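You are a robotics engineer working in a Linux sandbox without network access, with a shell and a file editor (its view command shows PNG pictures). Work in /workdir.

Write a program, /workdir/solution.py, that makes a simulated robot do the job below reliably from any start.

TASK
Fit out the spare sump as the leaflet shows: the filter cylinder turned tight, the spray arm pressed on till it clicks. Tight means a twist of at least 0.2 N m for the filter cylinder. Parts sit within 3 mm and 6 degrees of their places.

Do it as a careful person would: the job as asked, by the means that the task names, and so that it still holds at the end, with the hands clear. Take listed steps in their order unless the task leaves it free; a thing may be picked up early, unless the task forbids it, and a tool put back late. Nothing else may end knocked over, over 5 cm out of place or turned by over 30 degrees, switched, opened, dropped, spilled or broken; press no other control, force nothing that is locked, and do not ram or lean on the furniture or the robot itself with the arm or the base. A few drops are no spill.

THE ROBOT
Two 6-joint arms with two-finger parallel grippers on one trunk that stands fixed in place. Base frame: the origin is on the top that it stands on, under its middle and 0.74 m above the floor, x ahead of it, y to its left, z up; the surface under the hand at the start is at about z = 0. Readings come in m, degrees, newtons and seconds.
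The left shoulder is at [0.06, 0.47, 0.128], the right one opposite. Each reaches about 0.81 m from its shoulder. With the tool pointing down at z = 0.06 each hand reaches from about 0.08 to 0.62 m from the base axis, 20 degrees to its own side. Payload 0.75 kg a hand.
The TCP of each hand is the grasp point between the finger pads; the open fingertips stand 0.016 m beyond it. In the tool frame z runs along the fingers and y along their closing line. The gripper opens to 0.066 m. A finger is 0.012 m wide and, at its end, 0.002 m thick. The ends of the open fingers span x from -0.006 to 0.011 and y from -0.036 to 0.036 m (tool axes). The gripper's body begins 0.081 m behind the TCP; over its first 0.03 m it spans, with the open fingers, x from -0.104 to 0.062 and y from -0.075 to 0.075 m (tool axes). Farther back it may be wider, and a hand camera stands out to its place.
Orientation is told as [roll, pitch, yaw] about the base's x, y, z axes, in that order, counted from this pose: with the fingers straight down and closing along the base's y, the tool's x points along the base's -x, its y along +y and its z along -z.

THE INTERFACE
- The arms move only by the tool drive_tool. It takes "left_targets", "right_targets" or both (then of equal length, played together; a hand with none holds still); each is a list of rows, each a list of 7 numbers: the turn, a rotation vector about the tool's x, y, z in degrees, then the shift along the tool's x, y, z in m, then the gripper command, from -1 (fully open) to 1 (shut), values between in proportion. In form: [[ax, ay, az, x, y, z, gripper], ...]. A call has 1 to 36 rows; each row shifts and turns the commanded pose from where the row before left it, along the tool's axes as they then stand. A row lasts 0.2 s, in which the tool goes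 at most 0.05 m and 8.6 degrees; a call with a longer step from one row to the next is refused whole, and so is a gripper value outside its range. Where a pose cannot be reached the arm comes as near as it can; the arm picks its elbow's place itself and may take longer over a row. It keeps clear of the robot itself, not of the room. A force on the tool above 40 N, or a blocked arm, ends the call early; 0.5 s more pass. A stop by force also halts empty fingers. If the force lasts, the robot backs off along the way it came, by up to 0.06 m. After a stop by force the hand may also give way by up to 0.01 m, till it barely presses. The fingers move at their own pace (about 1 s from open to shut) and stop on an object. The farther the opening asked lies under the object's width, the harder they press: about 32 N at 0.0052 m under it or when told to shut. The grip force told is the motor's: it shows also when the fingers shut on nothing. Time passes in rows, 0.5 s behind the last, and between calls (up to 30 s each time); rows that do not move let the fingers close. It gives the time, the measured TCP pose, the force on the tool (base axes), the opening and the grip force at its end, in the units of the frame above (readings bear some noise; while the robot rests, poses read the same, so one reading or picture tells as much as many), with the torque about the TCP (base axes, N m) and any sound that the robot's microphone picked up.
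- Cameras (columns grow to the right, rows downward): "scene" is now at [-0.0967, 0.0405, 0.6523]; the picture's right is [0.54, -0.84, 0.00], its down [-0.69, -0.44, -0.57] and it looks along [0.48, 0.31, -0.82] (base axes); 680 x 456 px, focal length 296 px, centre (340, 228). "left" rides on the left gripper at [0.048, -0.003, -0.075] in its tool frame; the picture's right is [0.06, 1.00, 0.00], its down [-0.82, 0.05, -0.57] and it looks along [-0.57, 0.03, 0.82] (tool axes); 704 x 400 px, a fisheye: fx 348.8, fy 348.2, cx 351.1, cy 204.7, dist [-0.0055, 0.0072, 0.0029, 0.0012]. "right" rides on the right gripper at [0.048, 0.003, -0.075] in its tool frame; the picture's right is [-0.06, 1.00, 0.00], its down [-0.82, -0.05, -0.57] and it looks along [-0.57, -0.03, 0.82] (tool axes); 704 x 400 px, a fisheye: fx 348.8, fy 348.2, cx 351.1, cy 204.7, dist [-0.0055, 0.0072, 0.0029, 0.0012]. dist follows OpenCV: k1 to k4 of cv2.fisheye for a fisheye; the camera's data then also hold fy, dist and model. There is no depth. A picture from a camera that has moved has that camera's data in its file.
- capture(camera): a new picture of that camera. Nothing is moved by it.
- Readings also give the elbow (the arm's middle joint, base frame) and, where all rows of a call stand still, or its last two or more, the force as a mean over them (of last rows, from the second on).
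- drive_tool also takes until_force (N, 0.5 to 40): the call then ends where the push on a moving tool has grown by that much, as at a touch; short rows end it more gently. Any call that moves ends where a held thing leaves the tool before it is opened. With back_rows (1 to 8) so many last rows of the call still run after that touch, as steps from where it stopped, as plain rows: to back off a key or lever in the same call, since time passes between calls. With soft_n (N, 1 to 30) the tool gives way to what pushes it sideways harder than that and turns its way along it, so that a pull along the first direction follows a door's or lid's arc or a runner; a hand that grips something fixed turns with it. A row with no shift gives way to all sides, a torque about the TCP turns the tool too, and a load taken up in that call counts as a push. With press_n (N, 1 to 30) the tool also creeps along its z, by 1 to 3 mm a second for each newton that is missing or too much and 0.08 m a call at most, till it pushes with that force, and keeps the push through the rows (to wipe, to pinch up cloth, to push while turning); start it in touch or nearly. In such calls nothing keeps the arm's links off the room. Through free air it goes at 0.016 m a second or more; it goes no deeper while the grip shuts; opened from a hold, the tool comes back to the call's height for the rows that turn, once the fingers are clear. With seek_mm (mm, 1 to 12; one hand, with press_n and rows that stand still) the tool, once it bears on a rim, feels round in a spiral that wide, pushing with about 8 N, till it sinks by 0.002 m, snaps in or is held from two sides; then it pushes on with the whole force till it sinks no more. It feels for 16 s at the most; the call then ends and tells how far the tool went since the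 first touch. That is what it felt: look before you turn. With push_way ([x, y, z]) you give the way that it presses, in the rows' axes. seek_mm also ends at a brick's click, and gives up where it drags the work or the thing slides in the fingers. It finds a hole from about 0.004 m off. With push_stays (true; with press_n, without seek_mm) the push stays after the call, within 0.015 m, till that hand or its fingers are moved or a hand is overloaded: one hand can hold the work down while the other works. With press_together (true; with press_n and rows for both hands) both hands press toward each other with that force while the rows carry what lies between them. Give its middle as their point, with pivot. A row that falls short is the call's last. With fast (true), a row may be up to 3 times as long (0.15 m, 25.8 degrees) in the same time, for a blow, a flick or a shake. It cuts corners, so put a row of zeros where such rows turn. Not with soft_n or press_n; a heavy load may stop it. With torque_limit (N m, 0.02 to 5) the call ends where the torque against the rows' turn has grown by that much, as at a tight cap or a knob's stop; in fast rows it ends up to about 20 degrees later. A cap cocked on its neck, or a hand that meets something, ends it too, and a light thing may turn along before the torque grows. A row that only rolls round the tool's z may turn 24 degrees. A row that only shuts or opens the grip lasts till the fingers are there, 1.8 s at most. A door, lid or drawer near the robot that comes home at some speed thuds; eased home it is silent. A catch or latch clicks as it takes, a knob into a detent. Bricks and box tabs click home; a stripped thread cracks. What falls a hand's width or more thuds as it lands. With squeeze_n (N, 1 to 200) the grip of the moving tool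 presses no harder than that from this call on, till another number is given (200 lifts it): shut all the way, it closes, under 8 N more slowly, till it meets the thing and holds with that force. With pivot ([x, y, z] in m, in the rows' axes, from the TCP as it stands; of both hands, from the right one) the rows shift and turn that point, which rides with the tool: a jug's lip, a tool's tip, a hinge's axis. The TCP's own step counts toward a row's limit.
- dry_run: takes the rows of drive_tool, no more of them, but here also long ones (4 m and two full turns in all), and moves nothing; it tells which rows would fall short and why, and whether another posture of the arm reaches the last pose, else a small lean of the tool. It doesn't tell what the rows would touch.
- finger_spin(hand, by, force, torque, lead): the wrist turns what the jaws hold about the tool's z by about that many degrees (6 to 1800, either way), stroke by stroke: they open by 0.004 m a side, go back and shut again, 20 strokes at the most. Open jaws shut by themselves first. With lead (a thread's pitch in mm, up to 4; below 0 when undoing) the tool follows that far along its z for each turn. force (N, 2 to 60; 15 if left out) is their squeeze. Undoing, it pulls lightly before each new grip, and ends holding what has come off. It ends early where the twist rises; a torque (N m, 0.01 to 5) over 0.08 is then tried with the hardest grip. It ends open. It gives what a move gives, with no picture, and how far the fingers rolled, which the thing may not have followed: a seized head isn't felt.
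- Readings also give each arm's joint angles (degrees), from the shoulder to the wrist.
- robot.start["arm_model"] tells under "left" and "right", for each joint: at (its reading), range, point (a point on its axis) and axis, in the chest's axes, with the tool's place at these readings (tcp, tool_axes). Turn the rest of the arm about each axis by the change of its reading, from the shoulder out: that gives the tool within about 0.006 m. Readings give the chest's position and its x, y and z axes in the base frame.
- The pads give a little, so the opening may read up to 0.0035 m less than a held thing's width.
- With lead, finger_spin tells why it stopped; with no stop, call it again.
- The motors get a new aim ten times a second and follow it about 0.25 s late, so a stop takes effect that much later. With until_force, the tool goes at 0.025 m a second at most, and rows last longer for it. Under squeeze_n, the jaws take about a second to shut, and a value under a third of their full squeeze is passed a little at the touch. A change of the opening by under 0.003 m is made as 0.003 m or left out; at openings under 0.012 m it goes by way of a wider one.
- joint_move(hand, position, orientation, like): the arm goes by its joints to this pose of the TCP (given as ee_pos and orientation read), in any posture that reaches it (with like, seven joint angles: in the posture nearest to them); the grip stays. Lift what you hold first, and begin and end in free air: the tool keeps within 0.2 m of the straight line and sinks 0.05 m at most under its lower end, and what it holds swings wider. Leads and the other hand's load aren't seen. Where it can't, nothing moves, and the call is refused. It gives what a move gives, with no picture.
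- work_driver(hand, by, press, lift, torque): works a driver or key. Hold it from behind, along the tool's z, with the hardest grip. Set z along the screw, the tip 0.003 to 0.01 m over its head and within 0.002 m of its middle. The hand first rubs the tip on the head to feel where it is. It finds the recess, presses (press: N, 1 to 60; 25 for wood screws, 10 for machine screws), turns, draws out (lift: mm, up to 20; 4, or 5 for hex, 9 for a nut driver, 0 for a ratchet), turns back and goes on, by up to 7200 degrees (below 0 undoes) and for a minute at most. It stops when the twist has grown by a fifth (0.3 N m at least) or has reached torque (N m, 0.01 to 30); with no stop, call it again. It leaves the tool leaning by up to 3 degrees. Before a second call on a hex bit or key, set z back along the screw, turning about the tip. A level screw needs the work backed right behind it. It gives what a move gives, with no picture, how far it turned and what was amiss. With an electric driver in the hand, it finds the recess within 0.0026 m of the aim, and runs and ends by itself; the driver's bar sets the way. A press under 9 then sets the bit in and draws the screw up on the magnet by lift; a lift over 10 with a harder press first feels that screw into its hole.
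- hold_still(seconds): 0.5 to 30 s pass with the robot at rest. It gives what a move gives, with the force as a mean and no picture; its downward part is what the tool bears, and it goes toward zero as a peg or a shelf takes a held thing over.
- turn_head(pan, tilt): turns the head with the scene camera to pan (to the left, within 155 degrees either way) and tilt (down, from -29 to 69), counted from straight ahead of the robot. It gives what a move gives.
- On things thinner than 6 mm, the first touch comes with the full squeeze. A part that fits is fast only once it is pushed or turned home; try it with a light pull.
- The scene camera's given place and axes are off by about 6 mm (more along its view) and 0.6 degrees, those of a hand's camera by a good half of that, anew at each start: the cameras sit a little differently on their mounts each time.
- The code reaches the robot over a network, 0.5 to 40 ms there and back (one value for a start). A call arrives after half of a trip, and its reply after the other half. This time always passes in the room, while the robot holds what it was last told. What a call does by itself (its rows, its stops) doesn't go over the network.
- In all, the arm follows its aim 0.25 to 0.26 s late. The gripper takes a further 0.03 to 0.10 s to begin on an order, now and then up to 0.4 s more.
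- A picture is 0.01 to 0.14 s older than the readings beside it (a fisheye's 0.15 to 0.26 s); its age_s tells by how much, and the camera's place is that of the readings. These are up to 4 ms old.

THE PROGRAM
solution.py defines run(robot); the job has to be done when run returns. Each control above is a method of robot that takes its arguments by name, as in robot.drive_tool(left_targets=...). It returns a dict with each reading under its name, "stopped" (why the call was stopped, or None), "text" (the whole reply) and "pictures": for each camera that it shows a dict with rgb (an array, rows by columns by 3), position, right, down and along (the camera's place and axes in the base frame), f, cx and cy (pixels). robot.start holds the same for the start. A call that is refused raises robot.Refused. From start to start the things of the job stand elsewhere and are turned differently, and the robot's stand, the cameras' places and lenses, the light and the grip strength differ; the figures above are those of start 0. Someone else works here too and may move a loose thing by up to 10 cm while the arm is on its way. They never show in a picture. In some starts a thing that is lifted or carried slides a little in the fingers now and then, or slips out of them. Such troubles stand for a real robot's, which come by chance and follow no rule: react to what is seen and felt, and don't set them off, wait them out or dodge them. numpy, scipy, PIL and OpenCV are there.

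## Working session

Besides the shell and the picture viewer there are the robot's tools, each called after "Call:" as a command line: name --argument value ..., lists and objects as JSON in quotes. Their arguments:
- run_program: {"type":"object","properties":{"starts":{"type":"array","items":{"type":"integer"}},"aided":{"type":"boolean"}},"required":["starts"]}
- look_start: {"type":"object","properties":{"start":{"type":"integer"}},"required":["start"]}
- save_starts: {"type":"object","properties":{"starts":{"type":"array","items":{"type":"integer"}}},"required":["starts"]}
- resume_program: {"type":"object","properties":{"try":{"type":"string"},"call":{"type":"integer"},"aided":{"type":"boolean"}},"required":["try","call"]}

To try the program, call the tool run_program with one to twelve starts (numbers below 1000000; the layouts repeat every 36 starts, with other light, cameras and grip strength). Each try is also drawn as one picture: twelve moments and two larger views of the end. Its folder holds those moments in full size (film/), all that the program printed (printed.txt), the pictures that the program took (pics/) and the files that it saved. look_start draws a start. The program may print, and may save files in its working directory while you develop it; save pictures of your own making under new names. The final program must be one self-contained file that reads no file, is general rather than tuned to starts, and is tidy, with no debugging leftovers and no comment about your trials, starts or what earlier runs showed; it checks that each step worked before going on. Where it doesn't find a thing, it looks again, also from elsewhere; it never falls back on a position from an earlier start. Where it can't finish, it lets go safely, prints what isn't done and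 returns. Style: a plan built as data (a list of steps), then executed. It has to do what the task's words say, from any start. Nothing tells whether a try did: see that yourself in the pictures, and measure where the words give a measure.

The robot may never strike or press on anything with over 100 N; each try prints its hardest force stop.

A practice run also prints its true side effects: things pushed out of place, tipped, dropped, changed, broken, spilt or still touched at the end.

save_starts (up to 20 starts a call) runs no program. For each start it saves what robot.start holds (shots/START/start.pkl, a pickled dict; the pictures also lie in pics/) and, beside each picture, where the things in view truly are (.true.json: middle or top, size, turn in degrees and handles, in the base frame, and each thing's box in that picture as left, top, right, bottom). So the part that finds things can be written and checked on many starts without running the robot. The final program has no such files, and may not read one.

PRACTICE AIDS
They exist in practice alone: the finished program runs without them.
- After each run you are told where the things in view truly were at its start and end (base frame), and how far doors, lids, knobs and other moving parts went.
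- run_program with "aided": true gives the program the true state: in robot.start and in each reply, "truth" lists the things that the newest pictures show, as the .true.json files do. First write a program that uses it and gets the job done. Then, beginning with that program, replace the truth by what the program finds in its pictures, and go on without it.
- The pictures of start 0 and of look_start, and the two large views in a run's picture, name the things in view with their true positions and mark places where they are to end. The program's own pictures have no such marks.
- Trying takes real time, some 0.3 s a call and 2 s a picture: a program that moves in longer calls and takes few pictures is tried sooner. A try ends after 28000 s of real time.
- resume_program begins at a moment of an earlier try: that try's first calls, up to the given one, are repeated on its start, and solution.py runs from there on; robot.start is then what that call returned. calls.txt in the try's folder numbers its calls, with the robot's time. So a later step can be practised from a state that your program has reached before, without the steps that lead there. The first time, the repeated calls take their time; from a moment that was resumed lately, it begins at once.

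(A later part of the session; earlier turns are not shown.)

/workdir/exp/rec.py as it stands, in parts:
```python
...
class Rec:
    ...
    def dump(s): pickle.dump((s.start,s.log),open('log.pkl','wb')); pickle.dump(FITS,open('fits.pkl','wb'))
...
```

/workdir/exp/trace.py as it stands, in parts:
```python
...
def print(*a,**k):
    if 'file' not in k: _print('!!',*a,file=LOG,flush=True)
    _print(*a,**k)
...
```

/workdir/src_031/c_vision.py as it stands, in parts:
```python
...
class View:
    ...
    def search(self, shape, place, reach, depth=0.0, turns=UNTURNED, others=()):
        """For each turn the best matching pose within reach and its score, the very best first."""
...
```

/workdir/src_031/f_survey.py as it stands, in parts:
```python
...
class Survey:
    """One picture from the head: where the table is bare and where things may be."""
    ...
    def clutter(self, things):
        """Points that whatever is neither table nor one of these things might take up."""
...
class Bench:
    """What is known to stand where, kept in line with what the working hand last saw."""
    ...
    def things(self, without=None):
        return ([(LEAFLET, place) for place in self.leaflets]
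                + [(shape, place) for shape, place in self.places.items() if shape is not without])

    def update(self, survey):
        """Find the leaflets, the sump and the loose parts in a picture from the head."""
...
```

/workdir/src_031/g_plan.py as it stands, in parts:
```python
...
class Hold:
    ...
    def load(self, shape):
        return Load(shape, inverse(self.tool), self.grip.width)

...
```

```bash
cd /workdir && cat src/c_vision.py
```

```text
# ---------------------------------------------------------------- fitting shapes to pictures

UNTURNED = np.zeros((1, 3))


@dataclass
class Fit:
    pose: np.ndarray
    information: np.ndarray    # what the edges tell about a nudge of the pose
    support: float             # the share of the expected edges that was found
    count: int                 # how many edge points were found

    @property
    def good(self):
        return self.support > 0.45 and self.count >= 20


class View:
    """One picture, the camera's pose, and what is known to stand in the way."""

    def __init__(self, picture):
        axes = squared(np.array([picture["right"], picture["down"], picture["along"]]).T)
        self.camera = pose(picture["position"], axes)
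        self.focal = np.array([picture["f"], picture.get("fy", picture["f"])])
        self.centre = np.array([picture["cx"], picture["cy"]]) - 0.5
        self.fisheye = picture["dist"] if picture.get("model") == "fisheye" else None
        self.rgb = picture["rgb"].astype(np.float32)
        exposure = 110 / max(np.percentile(self.rgb.mean(2), 70), 20)
        planes = np.moveaxis(self.rgb @ CHANNELS.T * exposure, 2, 0).astype(np.float32)
        self.sharp = np.array([cv2.GaussianBlur(plane, (0, 0), 0.7) for plane in planes])
        soft = 1.0 if self.fisheye is None else 1.8
        self.soft = np.array([cv2.GaussianBlur(plane, (0, 0), soft) for plane in planes])
        self.usable = np.zeros(self.rgb.shape[:2], bool)
        self.usable[3:-3, 3:-3] = True

    def project(self, points):
        local = (np.asarray(points) - self.camera[:3, 3]) @ self.camera[:3, :3]
        if self.fisheye is None:
            return local[..., :2] / np.maximum(local[..., 2:], 1e-3) * self.focal + self.centre
        aside = np.hypot(local[..., 0], local[..., 1]) + 1e-12
        angle = np.arctan2(aside, local[..., 2])
        bent = angle * np.polyval([*self.fisheye[::-1], 1], np.minimum(angle, 1.6) ** 2)
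        return local[..., :2] * (bent / aside)[..., None] * self.focal + self.centre

    def index(self, pixels):
        rows, columns = self.usable.shape
        return (np.clip(np.rint(pixels[..., 1]), 0, rows - 1).astype(int),
                np.clip(np.rint(pixels[..., 0]), 0, columns - 1).astype(int))

    def cover(self, corners, margin):
        """Leave out the part of the picture that this convex body takes up."""
        ribs = np.linspace(corners[:, None], corners[None, :], 9).reshape(9, -1, 3)
        outline = np.clip(self.project(ribs), -3000, 3000).round().astype(np.int32)
        mask = np.zeros(self.usable.shape, np.uint8)
        count = len(corners)
        for a in range(count):
            for b in range(a):
                for c in range(b):
                    sides = [outline[:, i * count + j] for i, j in ((a, b), (b, c), (c, a))]
                    cv2.fillPoly(mask, [np.concatenate(sides)], 1)
        self.usable &= cv2.dilate(mask, np.ones((2 * margin + 1,) * 2, np.uint8)) == 0

    def shown_edges(self, shape, place, others):
        """The shape's edge points that nothing hides, with their pixels and outward normals."""
        edges = shape.toppled_edges if toppled(place) else shape.edges
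        eye = carry(inverse(place), self.camera[:3, 3])
        facing = (unit((eye - edges["at"])[:, :2]) * edges["out"][:, :2]).sum(1)
        side = np.sign(facing * (eye[2] - edges["at"][:, 2])) * (abs(facing) > 0.045)
        edges = edges[(edges["side"] == ALL) | (edges["side"] == side)]
        shown = np.ones(len(edges), bool)
        for solid in shape.solids:
            shown &= ~solid.hides(edges["at"], eye, -0.0006)
        for other, other_place in others:
            points = carry(inverse(other_place) @ place, edges["at"])
            eye = carry(inverse(other_place), self.camera[:3, 3])
            for solid in other.solids:
                hidden = solid.hides(points, eye, 0.0012)
                touching = solid.distance(points) < 0.0012
                shown &= ~np.where(touching, solid.hides(points, eye, -0.0006), hidden)
        edges = edges[shown]
        pixels, ahead, outside = (self.project(carry(place, edges["at"] + 1e-4 * step))
                                  for step in (0, edges["along"], edges["out"]))
        normals = unit(ahead - pixels)[:, ::-1] * (-1, 1)
        normals *= np.sign(((outside - pixels) * normals).sum(1))[:, None]
        return edges, pixels, normals

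    def scores(self, shape, place, shifts, others=()):
        """How well the shape's outline matches the picture at each shift of its place."""
        edges, _, normals = self.shown_edges(shape, place, others)
        signed = np.flatnonzero(edges["sign"] != EITHER)
        signed = signed[::max(1, len(signed) // 70)]
        edges, across = edges[signed], normals[signed] * (1.3 if self.fisheye is None else 2.5)
        pixels = self.project(carry(place, edges["at"]) + shifts[:, None])
        outer, inner = (self.soft[(edges["channel"], *self.index(pixels + way * across))]
                        for way in (1, -1))
        usable = self.usable[self.index(pixels)]
        match = np.clip(edges["sign"] * (outer - inner) / 20, -0.6, 1) * usable
        return match.sum(1) / (0.7 * usable.sum(1) + 0.3 * len(edges) + 4)

    def search(self, shape, place, reach, depth=0.0, turns=UNTURNED, others=()):
        """For each turn the best matching pose within reach and its score, the very best first."""
        middle = carry(place, UP * shape.height / 2)
        sight = middle - self.camera[:3, 3]
        stride = length(sight) / self.focal[0] * (1.2 if self.fisheye is None else 4)
        across = unit(np.cross(sight, self.camera[:3, 0]))
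        ways = unit(np.array([np.cross(across, sight), across, sight])) if depth else np.eye(3)
        shifts = grid(span(reach, stride), span(reach, stride), span(depth, 0.006)) @ ways
        found = []
        for axes in turn(turns):
            turned = pose(middle, axes) @ pose(-middle) @ place
            scores = self.scores(shape, turned, shifts, others)
            found.append((pose(shifts[scores.argmax()]) @ turned, scores.max()))
        return sorted(found, key=lambda item: -item[1])

    def find_edges(self, edges, pixels, normals, reach):
        """For each point: how far along its normal the nearest strong step lies, and its height."""
        steps = np.arange(-reach - 1.5, reach + 1.6, 0.5)
        channel = np.repeat(edges["channel"][:, None], len(steps), 1)
        profile = 0
        for aside in (-1.2, 0, 1.2):
            at = ((pixels + aside * normals[:, ::-1] * (-1, 1))[:, None]
                  + steps[:, None] * normals[:, None])
            profile = profile + map_coordinates(
                self.sharp, [channel, at[..., 1], at[..., 0]], order=1, mode="nearest") / 3
        slope, sign = profile[:, 2:] - profile[:, :-2], edges["sign"][:, None]
        slope = np.where(sign == EITHER, abs(slope), slope * sign)
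        before, middle, after, steps = slope[:, :-2], slope[:, 1:-1], slope[:, 2:], steps[2:-2]
        peaks = np.where((middle >= before) & (middle >= after), middle, 0)
        best = (np.sqrt(np.maximum(peaks, 0)) * np.exp(-0.8 * (steps / reach) ** 2)).argmax(1)
        before, height, after = (a[np.arange(len(best)), best] for a in (before, peaks, after))
        fraction = 0.25 * (before - after) / np.minimum(before - 2 * height + after, -1e-6)
        return steps[best] + np.clip(fraction, -0.25, 0.25), height

    def refine(self, shape, place, doubt, others=(), expected=None, reaches=(8, 6, 4, 3, 2, 2)):
        """Move the shape until its edges lie on those in the picture.

        doubt: the covariance of the nudge from the expected pose to the true one.
        """
        expected = place if expected is None else expected
        belief = np.linalg.inv(doubt)
        stiffness = belief / 4    # slack while the edges are being paired, taken up at the end
        spin = np.r_[0, 0, 0, place[:3, 2]] * (0 if shape.period and not toppled(place) else 1000)
        for reach in reaches:
            edges, pixels, normals = self.shown_edges(shape, place, others)
            usable = self.usable[self.index(pixels)]
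            if reach > 3:
                usable &= edges["sign"] != EITHER
            if usable.sum() < 8:
                return Fit(place, np.zeros((6, 6)), 0.0, 0)
            edges, pixels, normals = edges[usable], pixels[usable], normals[usable]
            distance, height = self.find_edges(edges, pixels, normals, reach)
            found = pixels + distance[:, None] * normals
            trust = np.clip((height - 1.2) / 5, 0, 1) * self.usable[self.index(found)]
            for _ in range(4):
                points = carry(place, edges["at"])
                pixels = self.project(points)
                miss = ((found - pixels) * normals).sum(1)
                slope = np.stack([((self.project(points + 1e-5 * axis) - pixels) * normals).sum(1)
                                  for axis in np.eye(3)], 1) / 1e-5
                slope = np.c_[slope, np.cross(points - place[:3, 3], slope)]
                weight = trust / (1 + (miss / (0.3 * reach)) ** 2) ** 2 / (0.4 * reach) ** 2
                information = slope.T @ (slope * weight[:, None])
                pull = slope.T @ (weight * miss) + stiffness @ offset(place, expected)
                held_back = information + stiffness + np.outer(spin, spin)
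                place = nudged(place, np.linalg.solve(held_back, pull))
        pull = (information + stiffness) @ offset(expected, place)
        place = nudged(expected, np.linalg.solve(information + belief, pull))
        tolerance = max(1.0, 0.0005 * np.median(length(slope[:, :3])))
        matched = (abs(miss) < tolerance) & (trust > 0.1)
        signed = edges["sign"] != EITHER
        return Fit(place, information, matched[signed].sum() / max(signed.sum(), 1), matched.sum())

    def confirm(self, shape, expected, rivals, doubt, others):
        """The pose fitted from the expected one, unless a rival start fits clearly better."""
        best = self.refine(shape, expected, doubt, others)
        to_beat = 1.15 * best.count
        for start, _ in rivals[:3]:
            fit = self.refine(shape, start, doubt, others, expected)
            if fit.support > 0.65 and fit.count > to_beat:
                best, to_beat = fit, fit.count
        return best.pose if best.good else None

    def find_askew(self, shape, guess, reach, turns, others):
        """The pose of a thing near the guess that doesn't rest squarely on the table, or None."""
        leans = grid(span(20 * DEG, 10 * DEG), span(20 * DEG, 10 * DEG), [0.0])
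        doubt = spread(*[0.01] * 3, *[10 * DEG] * 3)
        fits = [self.refine(shape, start, doubt, others)
                for rough, _ in self.search(shape, guess, reach, 0.012, turns, others)[:2]
                for start, _ in self.search(shape, rough, 0.008, 0.012, leans, others)[:3]]
        fit = max(fits, key=lambda fit: fit.count)
        return fit.pose if fit.good and fit.support > 0.7 else None
```

View /workdir/runs/031_start104/film.png

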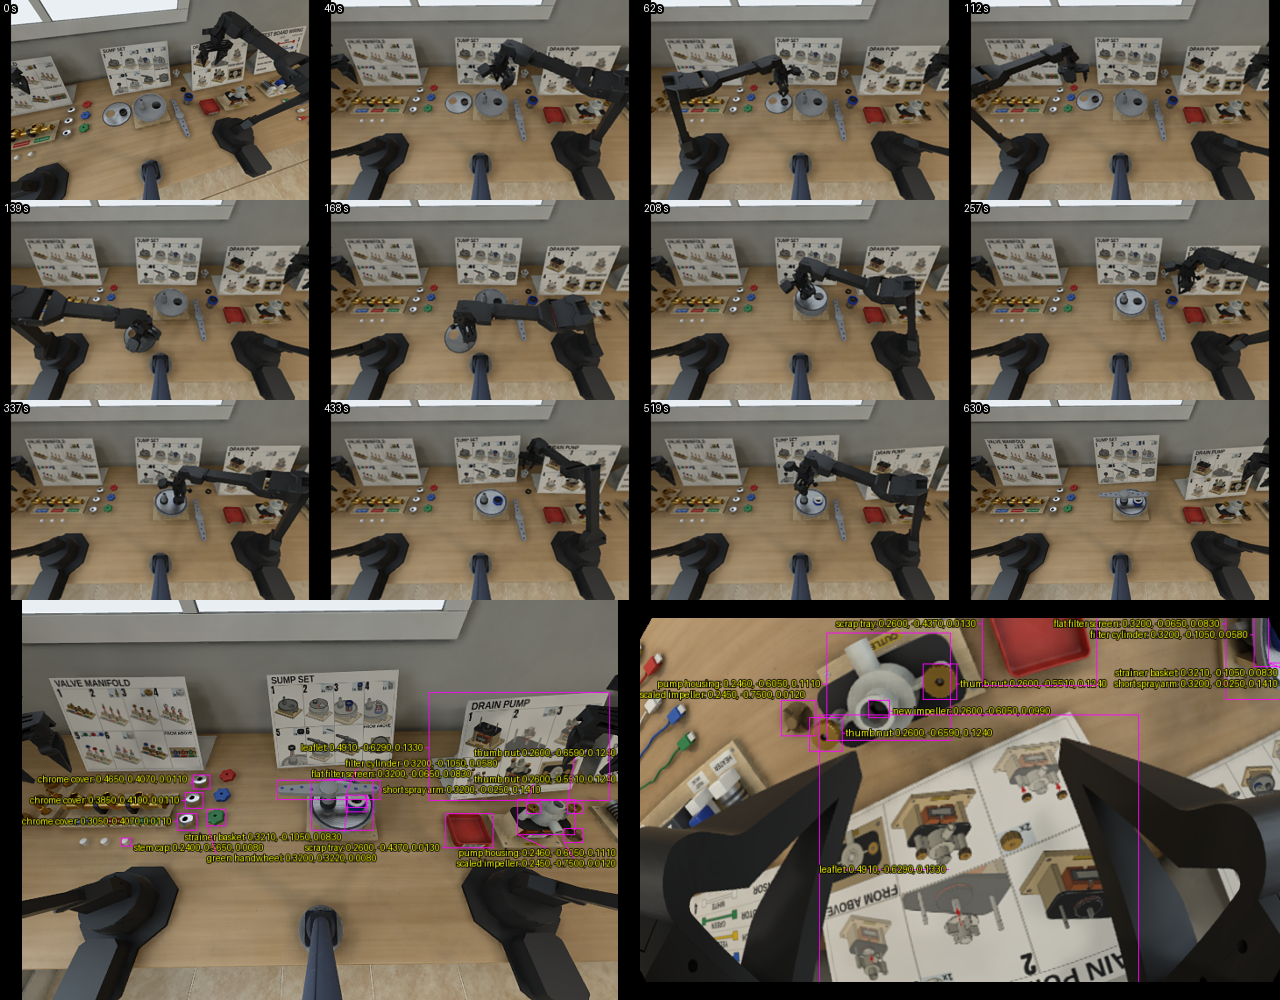

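```bash
cd /workdir && sed -n '214,224p' runs/031_start104/calls.txt | cut -c1-400; ls runs/031_start104/pics | head -50
```

```text
214 396.0 s drive_tool
215 397.0 s hold_still
216 397.1 s capture
217 399.3 s drive_tool
218 400.5 s drive_tool
219 401.4 s drive_tool
220 410.6 s drive_tool
221 412.0 s drive_tool
222 413.9 s drive_tool
223 416.4 s drive_tool
224 417.4 s hold_still
000_left.json
000_left.png
000_right.json
000_right.png
000_scene.json
000_scene.png
006_scene.json
006_scene.png
010_right.json
010_right.png
014_right.json
014_right.png
018_right.json
018_right.png
024_left.json
024_left.png
028_left.json
028_left.png
035_scene.json
035_scene.png
040_left.json
040_left.png
044_left.json
044_left.png
047_left.json
047_left.png
058_left.json
058_left.png
063_left.json
063_left.png
082_right.json
082_right.png
085_right.json
085_right.png
088_right.json
088_right.png
104_right.json
104_right.png
110_right.json
110_right.png
113_right.json
113_right.png
136_right.json
136_right.png
152_right.json
152_right.png
156_right.json
156_right.png
159_right.json
159_right.png
```

```bash
cd /workdir && cat t31.py; cat core.py; python3 - <<'E'
import glob,re,collections
d=collections.defaultdict(list)
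for f in sorted(glob.glob('runs/*/scene1.pkl')):
    r,s=re.search(r'(\d+)_start(\d+)',f).groups(); d[int(s)%36].append((r,int(s)))
for k in range(36): print(k,d[k][-3:])
E
ls shots | wc -l
```

```text
from core import *
import sys
np.set_printoptions(suppress=True,linewidth=200)
class R: pass
for run,shape in (('025_start14',RING),('022_start10',CYLINDER),('022_start16',CYLINDER),('022_start17',CYLINDER),('025_start12',CYLINDER)):
    s=int(run.split('start')[1])
    r=R(); r.start=pickle.load(open(f'shots/{s}/start.pkl','rb')); r.start.setdefault('text','')
    j=Job(r); j.bench.update(Survey(pickle.load(open(f'runs/{run}/scene1.pkl','rb'))))
    if shape is RING:
        for sh in (SCREEN,CYLINDER,BASKET): j.bench.places.pop(sh)
    print(run,j.bench.places[shape][:3,3].round(3))
    for arm in j.arms:
        for h in j.planner.holds(arm,shape)[:7]:
            T=j.bench.places[shape]@h.tool
            cl=[]
            for d in (0,.05,.1):
                q=arm.linkage.posture(backed(T,d)); pts,rad=arm.room_taken(q,h.grip.opening,None); c=j.bench.distances(pts,shape)-rad; cl.append(f'{c.min()*1e3:.0f}@{c.argmin()}')
            print('  ',arm.side,f'yaw{np.degrees(wrapped(np.arctan2(T[1,1],T[0,1])-np.pi/2)):.0f} tilt{-np.degrees(np.arcsin(T[2,0])):.0f} cost{h.cost:.1f} elbow {np.degrees(q[2]):.0f}',cl,len(HAND_POINTS),len(pts))
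import glob,pickle
exec(''.join(open(f).read() for f in sorted(glob.glob('/workdir/src/[a-y]*.py'))))
0 [('027', 0), ('028', 0), ('031', 108)]
1 [('029', 1), ('030', 1), ('031', 109)]
2 [('027', 2), ('028', 2), ('031', 110)]
3 [('027', 3), ('028', 3), ('031', 111)]
4 [('020', 4)]
5 [('025', 5), ('029', 5), ('030', 5)]
6 [('021', 6), ('027', 6), ('028', 6)]
7 [('025', 7)]
8 [('025', 8), ('029', 8), ('030', 8)]
9 [('020', 9), ('027', 9), ('028', 9)]
10 [('022', 10)]
11 [('021', 11), ('029', 11), ('030', 11)]
12 [('022', 12), ('025', 12)]
13 [('025', 13), ('029', 13)]
14 [('022', 14), ('025', 14), ('026', 14)]
15 [('025', 15)]
16 [('022', 16)]
17 [('022', 17)]
18 [('026', 18)]
19 [('026', 19)]
20 [('026', 20), ('029', 20)]
21 [('026', 21)]
22 []
23 [('026', 23)]
24 [('026', 24)]
25 [('026', 25)]
26 [('022', 26)]
27 [('026', 27)]
28 [('022', 28), ('031', 100)]
29 [('026', 29), ('031', 101)]
30 [('022', 30), ('031', 102)]
31 [('026', 31), ('031', 103)]
32 [('022', 32), ('031', 104)]
33 [('022', 33), ('025', 33), ('031', 105)]
34 [('027', 34), ('028', 34), ('031', 106)]
35 [('022', 35), ('031', 107)]
40
```

```bash
cd /workdir && grep -h "route" runs/02[4-7]_*/log.txt runs/031_*/log.txt | awk '{print $NF}' | sort -n | awk '{a[NR]=$1} END{print NR, a[int(NR*.5)],a[int(NR*.9)],a[int(NR*.95)],a[int(NR*.99)],a[NR]}'; grep "route" runs/02[1-7]_*/log.txt runs/031_*/log.txt | awk '$NF>0.7' | cut -c1-150
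```

```text
760 0.0 0.1 0.1 1.6 5.9
runs/022_start14/log.txt:  #242 route right n37 to [ 603. -335.  116.] worst 1.6
runs/022_start14/log.txt:  #261 route right n34 to [324. -27. 188.] worst 2.7
runs/022_start30/log.txt:  #182 route right n15 to [ 584. -343.  146.] worst 3.2
runs/022_start30/log.txt:  #198 route right n23 to [ 441. -300.   90.] worst 0.8
runs/022_start32/log.txt:  #201 route right n22 to [ 606. -346.  147.] worst 1.2
runs/022_start32/log.txt:  #220 route right n18 to [ 361. -319.   86.] worst 1.3
runs/025_start14/log.txt:  #349 route right n37 to [ 604. -335.  116.] worst 2.0
runs/025_start14/log.txt:  #356 route right n4 to [ 604. -345.  116.] worst 2.1
runs/025_start14/log.txt:  #371 route right n34 to [323. -29. 187.] worst 3.1
runs/026_start14/log.txt:  #269 route right n20 to [ 605. -345.  116.] worst 2.6
runs/026_start14/log.txt:  #292 route right n30 to [323. -29. 186.] worst 1.2
runs/027_start2/log.txt:  #59 route right n38 to [ 309. -109.  190.] worst 1.0
runs/027_start34/log.txt:  #121 route right n20 to [120. 137. 105.] worst 3.0
runs/031_start102/log.txt:  #202 route right n3 to [ 601. -345.  147.] worst 2.3
runs/031_start104/log.txt:  #216 route right n5 to [ 605. -340.  147.] worst 5.9
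runs/031_start104/log.txt:  #219 route right n35 to [ 554. -305.  152.] worst 1.6
runs/031_start104/log.txt:  #225 route right n22 to [ 606. -334.  159.] worst 1.2
runs/031_start104/log.txt:  #248 route right n44 to [ 327. -103.  175.] worst 4.9
runs/031_start106/log.txt:  #78 route left n30 to [326. 276. 190.] worst 1.0
```

```bash
cd /workdir && cat > benches.py <<'E'
from core import *
import re,collections
d={}
for f in sorted(glob.glob('runs/*/scene1.pkl')):
    r,s=re.search(r'(\d+)_start(\d+)',f).groups()
    d[int(s)%36]=(f,int(s))
out={}
for k,(f,s) in sorted(d.items()):
    b=Bench(); b.update(Survey(pickle.load(open(f,'rb'))))
    out[k]=(b.leaflets,{sh.name:p for sh,p in b.places.items()},b.clutter.data)
    print(k,f,[(sh.name.split()[-1][:4],*(p[:2,3]*1e3).round().astype(int).tolist()) for sh,p in b.things()],flush=True)
pickle.dump(out,open('benches.pkl','wb'))
E
export OMP_NUM_THREADS=1 OPENBLAS_NUM_THREADS=1; time timeout 560 python3 benches.py
```

```text
0 runs/031_start108/scene1.pkl [('leaf', 544, 232), ('leaf', 445, -328), ('sump', 331, 235), ('scre', 376, 444), ('arm', 384, 80), ('cyli', 495, -31), ('bask', 391, -26), ('ring', 488, 160)]
1 runs/031_start109/scene1.pkl [('leaf', 523, 627), ('leaf', 520, -70), ('leaf', 418, -609), ('sump', 317, -67), ('scre', 280, 161), ('arm', 225, -216), ('cyli', 446, -150), ('bask', 119, -320), ('ring', 408, -320)]
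2 runs/031_start110/scene1.pkl [('leaf', 510, -173), ('leaf', 513, 511), ('leaf', 404, -708), ('sump', 312, -172), ('scre', 284, 56), ('arm', 351, -328), ('cyli', 438, -419), ('bask', 354, -495), ('ring', 265, -400)]
3 runs/031_start111/scene1.pkl [('leaf', 409, -306), ('leaf', 504, 208), ('sump', 309, 232), ('scre', 360, 444), ('arm', 312, 72), ('cyli', 418, -12), ('bask', 327, -17), ('ring', 346, -152)]
4 runs/020_start4/scene1.pkl [('leaf', 506, 615), ('leaf', 494, -55), ('leaf', 403, -617), ('sump', 308, -72), ('scre', 216, 136), ('arm', 293, -295), ('cyli', 482, -331), ('bask', 351, -386), ('ring', 442, -211)]
5 runs/030_start5/scene1.pkl [('leaf', 424, -311), ('leaf', 528, 228), ('sump', 328, 234), ('scre', 269, 464), ('arm', 367, 73), ('cyli', 463, -41), ('bask', 349, -23), ('ring', 202, -31)]
6 runs/028_start6/scene1.pkl [('leaf', 528, -49), ('leaf', 545, 645), ('leaf', 425, -604), ('sump', 328, -56), ('scre', 204, 185), ('arm', 296, -244), ('cyli', 456, -140), ('bask', 372, -379), ('ring', 526, -320)]
7 runs/025_start7/scene1.pkl [('leaf', 427, -313), ('leaf', 525, 248), ('sump', 327, 233), ('scre', 356, 432), ('arm', 317, 72), ('cyli', 341, -25), ('bask', 155, -15), ('ring', 433, -8)]
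8 runs/030_start8/scene1.pkl [('leaf', 409, -484), ('leaf', 523, 66), ('leaf', 521, 757), ('sump', 316, 56), ('scre', 161, 261), ('arm', 169, -64), ('cyli', 360, -157), ('bask', 199, -190), ('ring', 456, -214)]
9 runs/028_start9/scene1.pkl [('leaf', 517, -53), ('leaf', 508, 628), ('leaf', 419, -609), ('sump', 313, -67), ('scre', 336, 129), ('arm', 356, -224), ('cyli', 453, -139), ('bask', 442, -309), ('ring', 101, -222)]
10 runs/022_start10/scene1.pkl [('leaf', 517, -71), ('leaf', 417, -643), ('leaf', 537, 588), ('sump', 325, -108), ('scre', 345, 93), ('arm', 116, -192), ('cyli', 585, -348), ('bask', 329, -311), ('ring', 420, -351)]
11 runs/030_start11/scene1.pkl [('leaf', 533, 570), ('leaf', 499, -59), ('leaf', 415, -643), ('sump', 328, -110), ('scre', 341, 88), ('arm', 277, -261), ('cyli', 500, -363), ('bask', 377, -358), ('ring', 265, -368)]
12 runs/025_start12/scene1.pkl [('leaf', 420, -307), ('leaf', 511, 367), ('leaf', 518, 685), ('sump', 319, 235), ('scre', 356, 444), ('arm', 333, 72), ('cyli', 572, 7), ('bask', 380, -39), ('ring', 291, 0)]
13 runs/029_start13/scene1.pkl [('leaf', 403, -599), ('leaf', 504, -69), ('leaf', 508, 608), ('sump', 312, -68), ('scre', 300, 172), ('arm', 289, -228), ('cyli', 475, -324), ('bask', 343, -327), ('ring', 157, -350)]
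14 runs/026_start14/scene1.pkl [('leaf', 501, 617), ('leaf', 510, -61), ('leaf', 417, -599), ('sump', 313, -64), ('scre', 280, 152), ('arm', 192, -219), ('cyli', 416, -196), ('bask', 322, -313), ('ring', 607, -314)]
15 runs/025_start15/scene1.pkl [('leaf', 409, -303), ('leaf', 505, 230), ('sump', 313, 232), ('scre', 388, 461), ('arm', 348, 77), ('cyli', 482, -31), ('bask', 357, -57), ('ring', 204, -13)]
16 runs/022_start16/scene1.pkl [('leaf', 532, 640), ('leaf', 426, -606), ('leaf', 534, -55), ('sump', 325, -60), ('scre', 401, 185), ('arm', 245, -212), ('cyli', 568, -338), ('bask', 480, -194), ('ring', 357, -297)]
17 runs/022_start17/scene1.pkl [('leaf', 518, 582), ('leaf', 503, -3), ('leaf', 405, -640), ('sump', 313, -108), ('scre', 360, 89), ('arm', 356, -264), ('cyli', 540, -312), ('bask', 434, -186), ('ring', 170, -330)]
18 runs/026_start18/scene1.pkl [('leaf', 540, 234), ('leaf', 429, -302), ('sump', 333, 240), ('scre', 320, 464), ('arm', 336, 77), ('cyli', 429, -34), ('bask', 348, -15), ('ring', 217, -37)]
19 runs/026_start19/scene1.pkl [('leaf', 519, 243), ('leaf', 410, -301), ('sump', 316, 245), ('scre', 345, 448), ('arm', 333, 85), ('cyli', 437, -15), ('bask', 341, -19), ('ring', 128, 5)]
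20 runs/029_start20/scene1.pkl [('leaf', 406, -310), ('leaf', 511, 218), ('sump', 313, 221), ('scre', 376, 444), ('arm', 353, 68), ('cyli', 357, -93), ('bask', 442, -35), ('ring', 157, 29)]
21 runs/026_start21/scene1.pkl [('leaf', 513, 622), ('leaf', 500, -50), ('leaf', 400, -584), ('sump', 309, -56), ('scre', 328, 173), ('arm', 344, -212), ('cyli', 448, -301), ('bask', 96, -210), ('ring', 300, -298)]
23 runs/026_start23/scene1.pkl [('leaf', 511, 553), ('leaf', 507, -124), ('leaf', 401, -654), ('sump', 308, -120), ('scre', 360, 84), ('arm', 261, -268), ('cyli', 457, -377), ('bask', 343, -350), ('ring', 209, -331)]
24 runs/026_start24/scene1.pkl [('leaf', 527, 618), ('leaf', 498, -22), ('leaf', 402, -601), ('sump', 317, -68), ('scre', 209, 133), ('arm', 232, -211), ('cyli', 482, -294), ('bask', 373, -338), ('ring', 177, -300)]
25 runs/026_start25/scene1.pkl [('leaf', 515, -18), ('leaf', 421, -602), ('leaf', 513, 617), ('sump', 320, -60), ('scre', 344, 148), ('arm', 332, -209), ('cyli', 480, -297), ('bask', 390, -295), ('ring', 118, -262)]
26 runs/022_start26/scene1.pkl [('leaf', 521, 237), ('leaf', 414, -303), ('sump', 321, 237), ('scre', 284, 449), ('arm', 364, 88), ('cyli', 377, -32), ('bask', 175, -3), ('ring', 437, 157)]
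27 runs/026_start27/scene1.pkl [('leaf', 517, 631), ('leaf', 511, -58), ('leaf', 407, -587), ('sump', 316, -59), ('scre', 221, 169), ('arm', 328, -236), ('cyli', 424, -312), ('bask', 456, -114), ('ring', 108, -182)]
28 runs/031_start100/scene1.pkl [('leaf', 418, -598), ('leaf', 511, -69), ('leaf', 500, 609), ('sump', 317, -67), ('scre', 344, 140), ('arm', 260, -200), ('cyli', 468, -300), ('bask', 357, -335), ('ring', 241, -334)]
29 runs/031_start101/scene1.pkl [('leaf', 517, 247), ('leaf', 413, -293), ('sump', 316, 243), ('scre', 344, 448), ('arm', 356, 80), ('cyli', 530, -24), ('bask', 407, 0), ('ring', 206, -6)]
30 runs/031_start102/scene1.pkl [('leaf', 518, -73), ('leaf', 517, 613), ('leaf', 418, -619), ('sump', 316, -72), ('scre', 364, 156), ('arm', 212, -231), ('cyli', 421, -346), ('bask', 602, -342), ('ring', 464, -175)]
31 runs/031_start103/scene1.pkl [('leaf', 411, -299), ('leaf', 513, 232), ('sump', 313, 232), ('scre', 376, 424), ('arm', 352, 76), ('cyli', 419, -19), ('bask', 516, -32), ('ring', 338, -10)]
32 runs/031_start104/scene1.pkl [('leaf', 529, -52), ('leaf', 522, 636), ('leaf', 434, -606), ('sump', 329, -64), ('scre', 376, 140), ('arm', 256, -232), ('cyli', 347, -320), ('bask', 616, -333), ('ring', 460, -336)]
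33 runs/031_start105/scene1.pkl [('leaf', 521, -63), ('leaf', 522, 626), ('leaf', 415, -598), ('sump', 322, -62), ('scre', 300, 180), ('arm', 360, -216), ('cyli', 119, -176), ('bask', 451, -305), ('ring', 185, -185)]
real	9m20.009s
user	9m16.863s
sys	0m0.758s
```

```bash
cd /workdir && cat > benches.py <<'E'
from core import *
import re,sys,os
d={}
for f in sorted(glob.glob('runs/*/scene1.pkl')):
    r,s=re.search(r'(\d+)_start(\d+)',f).groups()
    d[int(s)%36]=(f,int(s))
os.makedirs('bench',exist_ok=True)
for k,(f,s) in sorted(d.items()):
    if k%2!=int(sys.argv[1]) or os.path.exists(f'bench/{k}.pkl'): continue
    b=Bench(); b.update(Survey(pickle.load(open(f,'rb'))))
    pickle.dump((b.leaflets,{sh.name:p for sh,p in b.places.items()},b.clutter.data),open(f'bench/{k}.pkl','wb'))
E
export OMP_NUM_THREADS=1 OPENBLAS_NUM_THREADS=1; (python3 benches.py 0 & python3 benches.py 1 ; wait) ; ls bench | wc -l
```

```text
35
```

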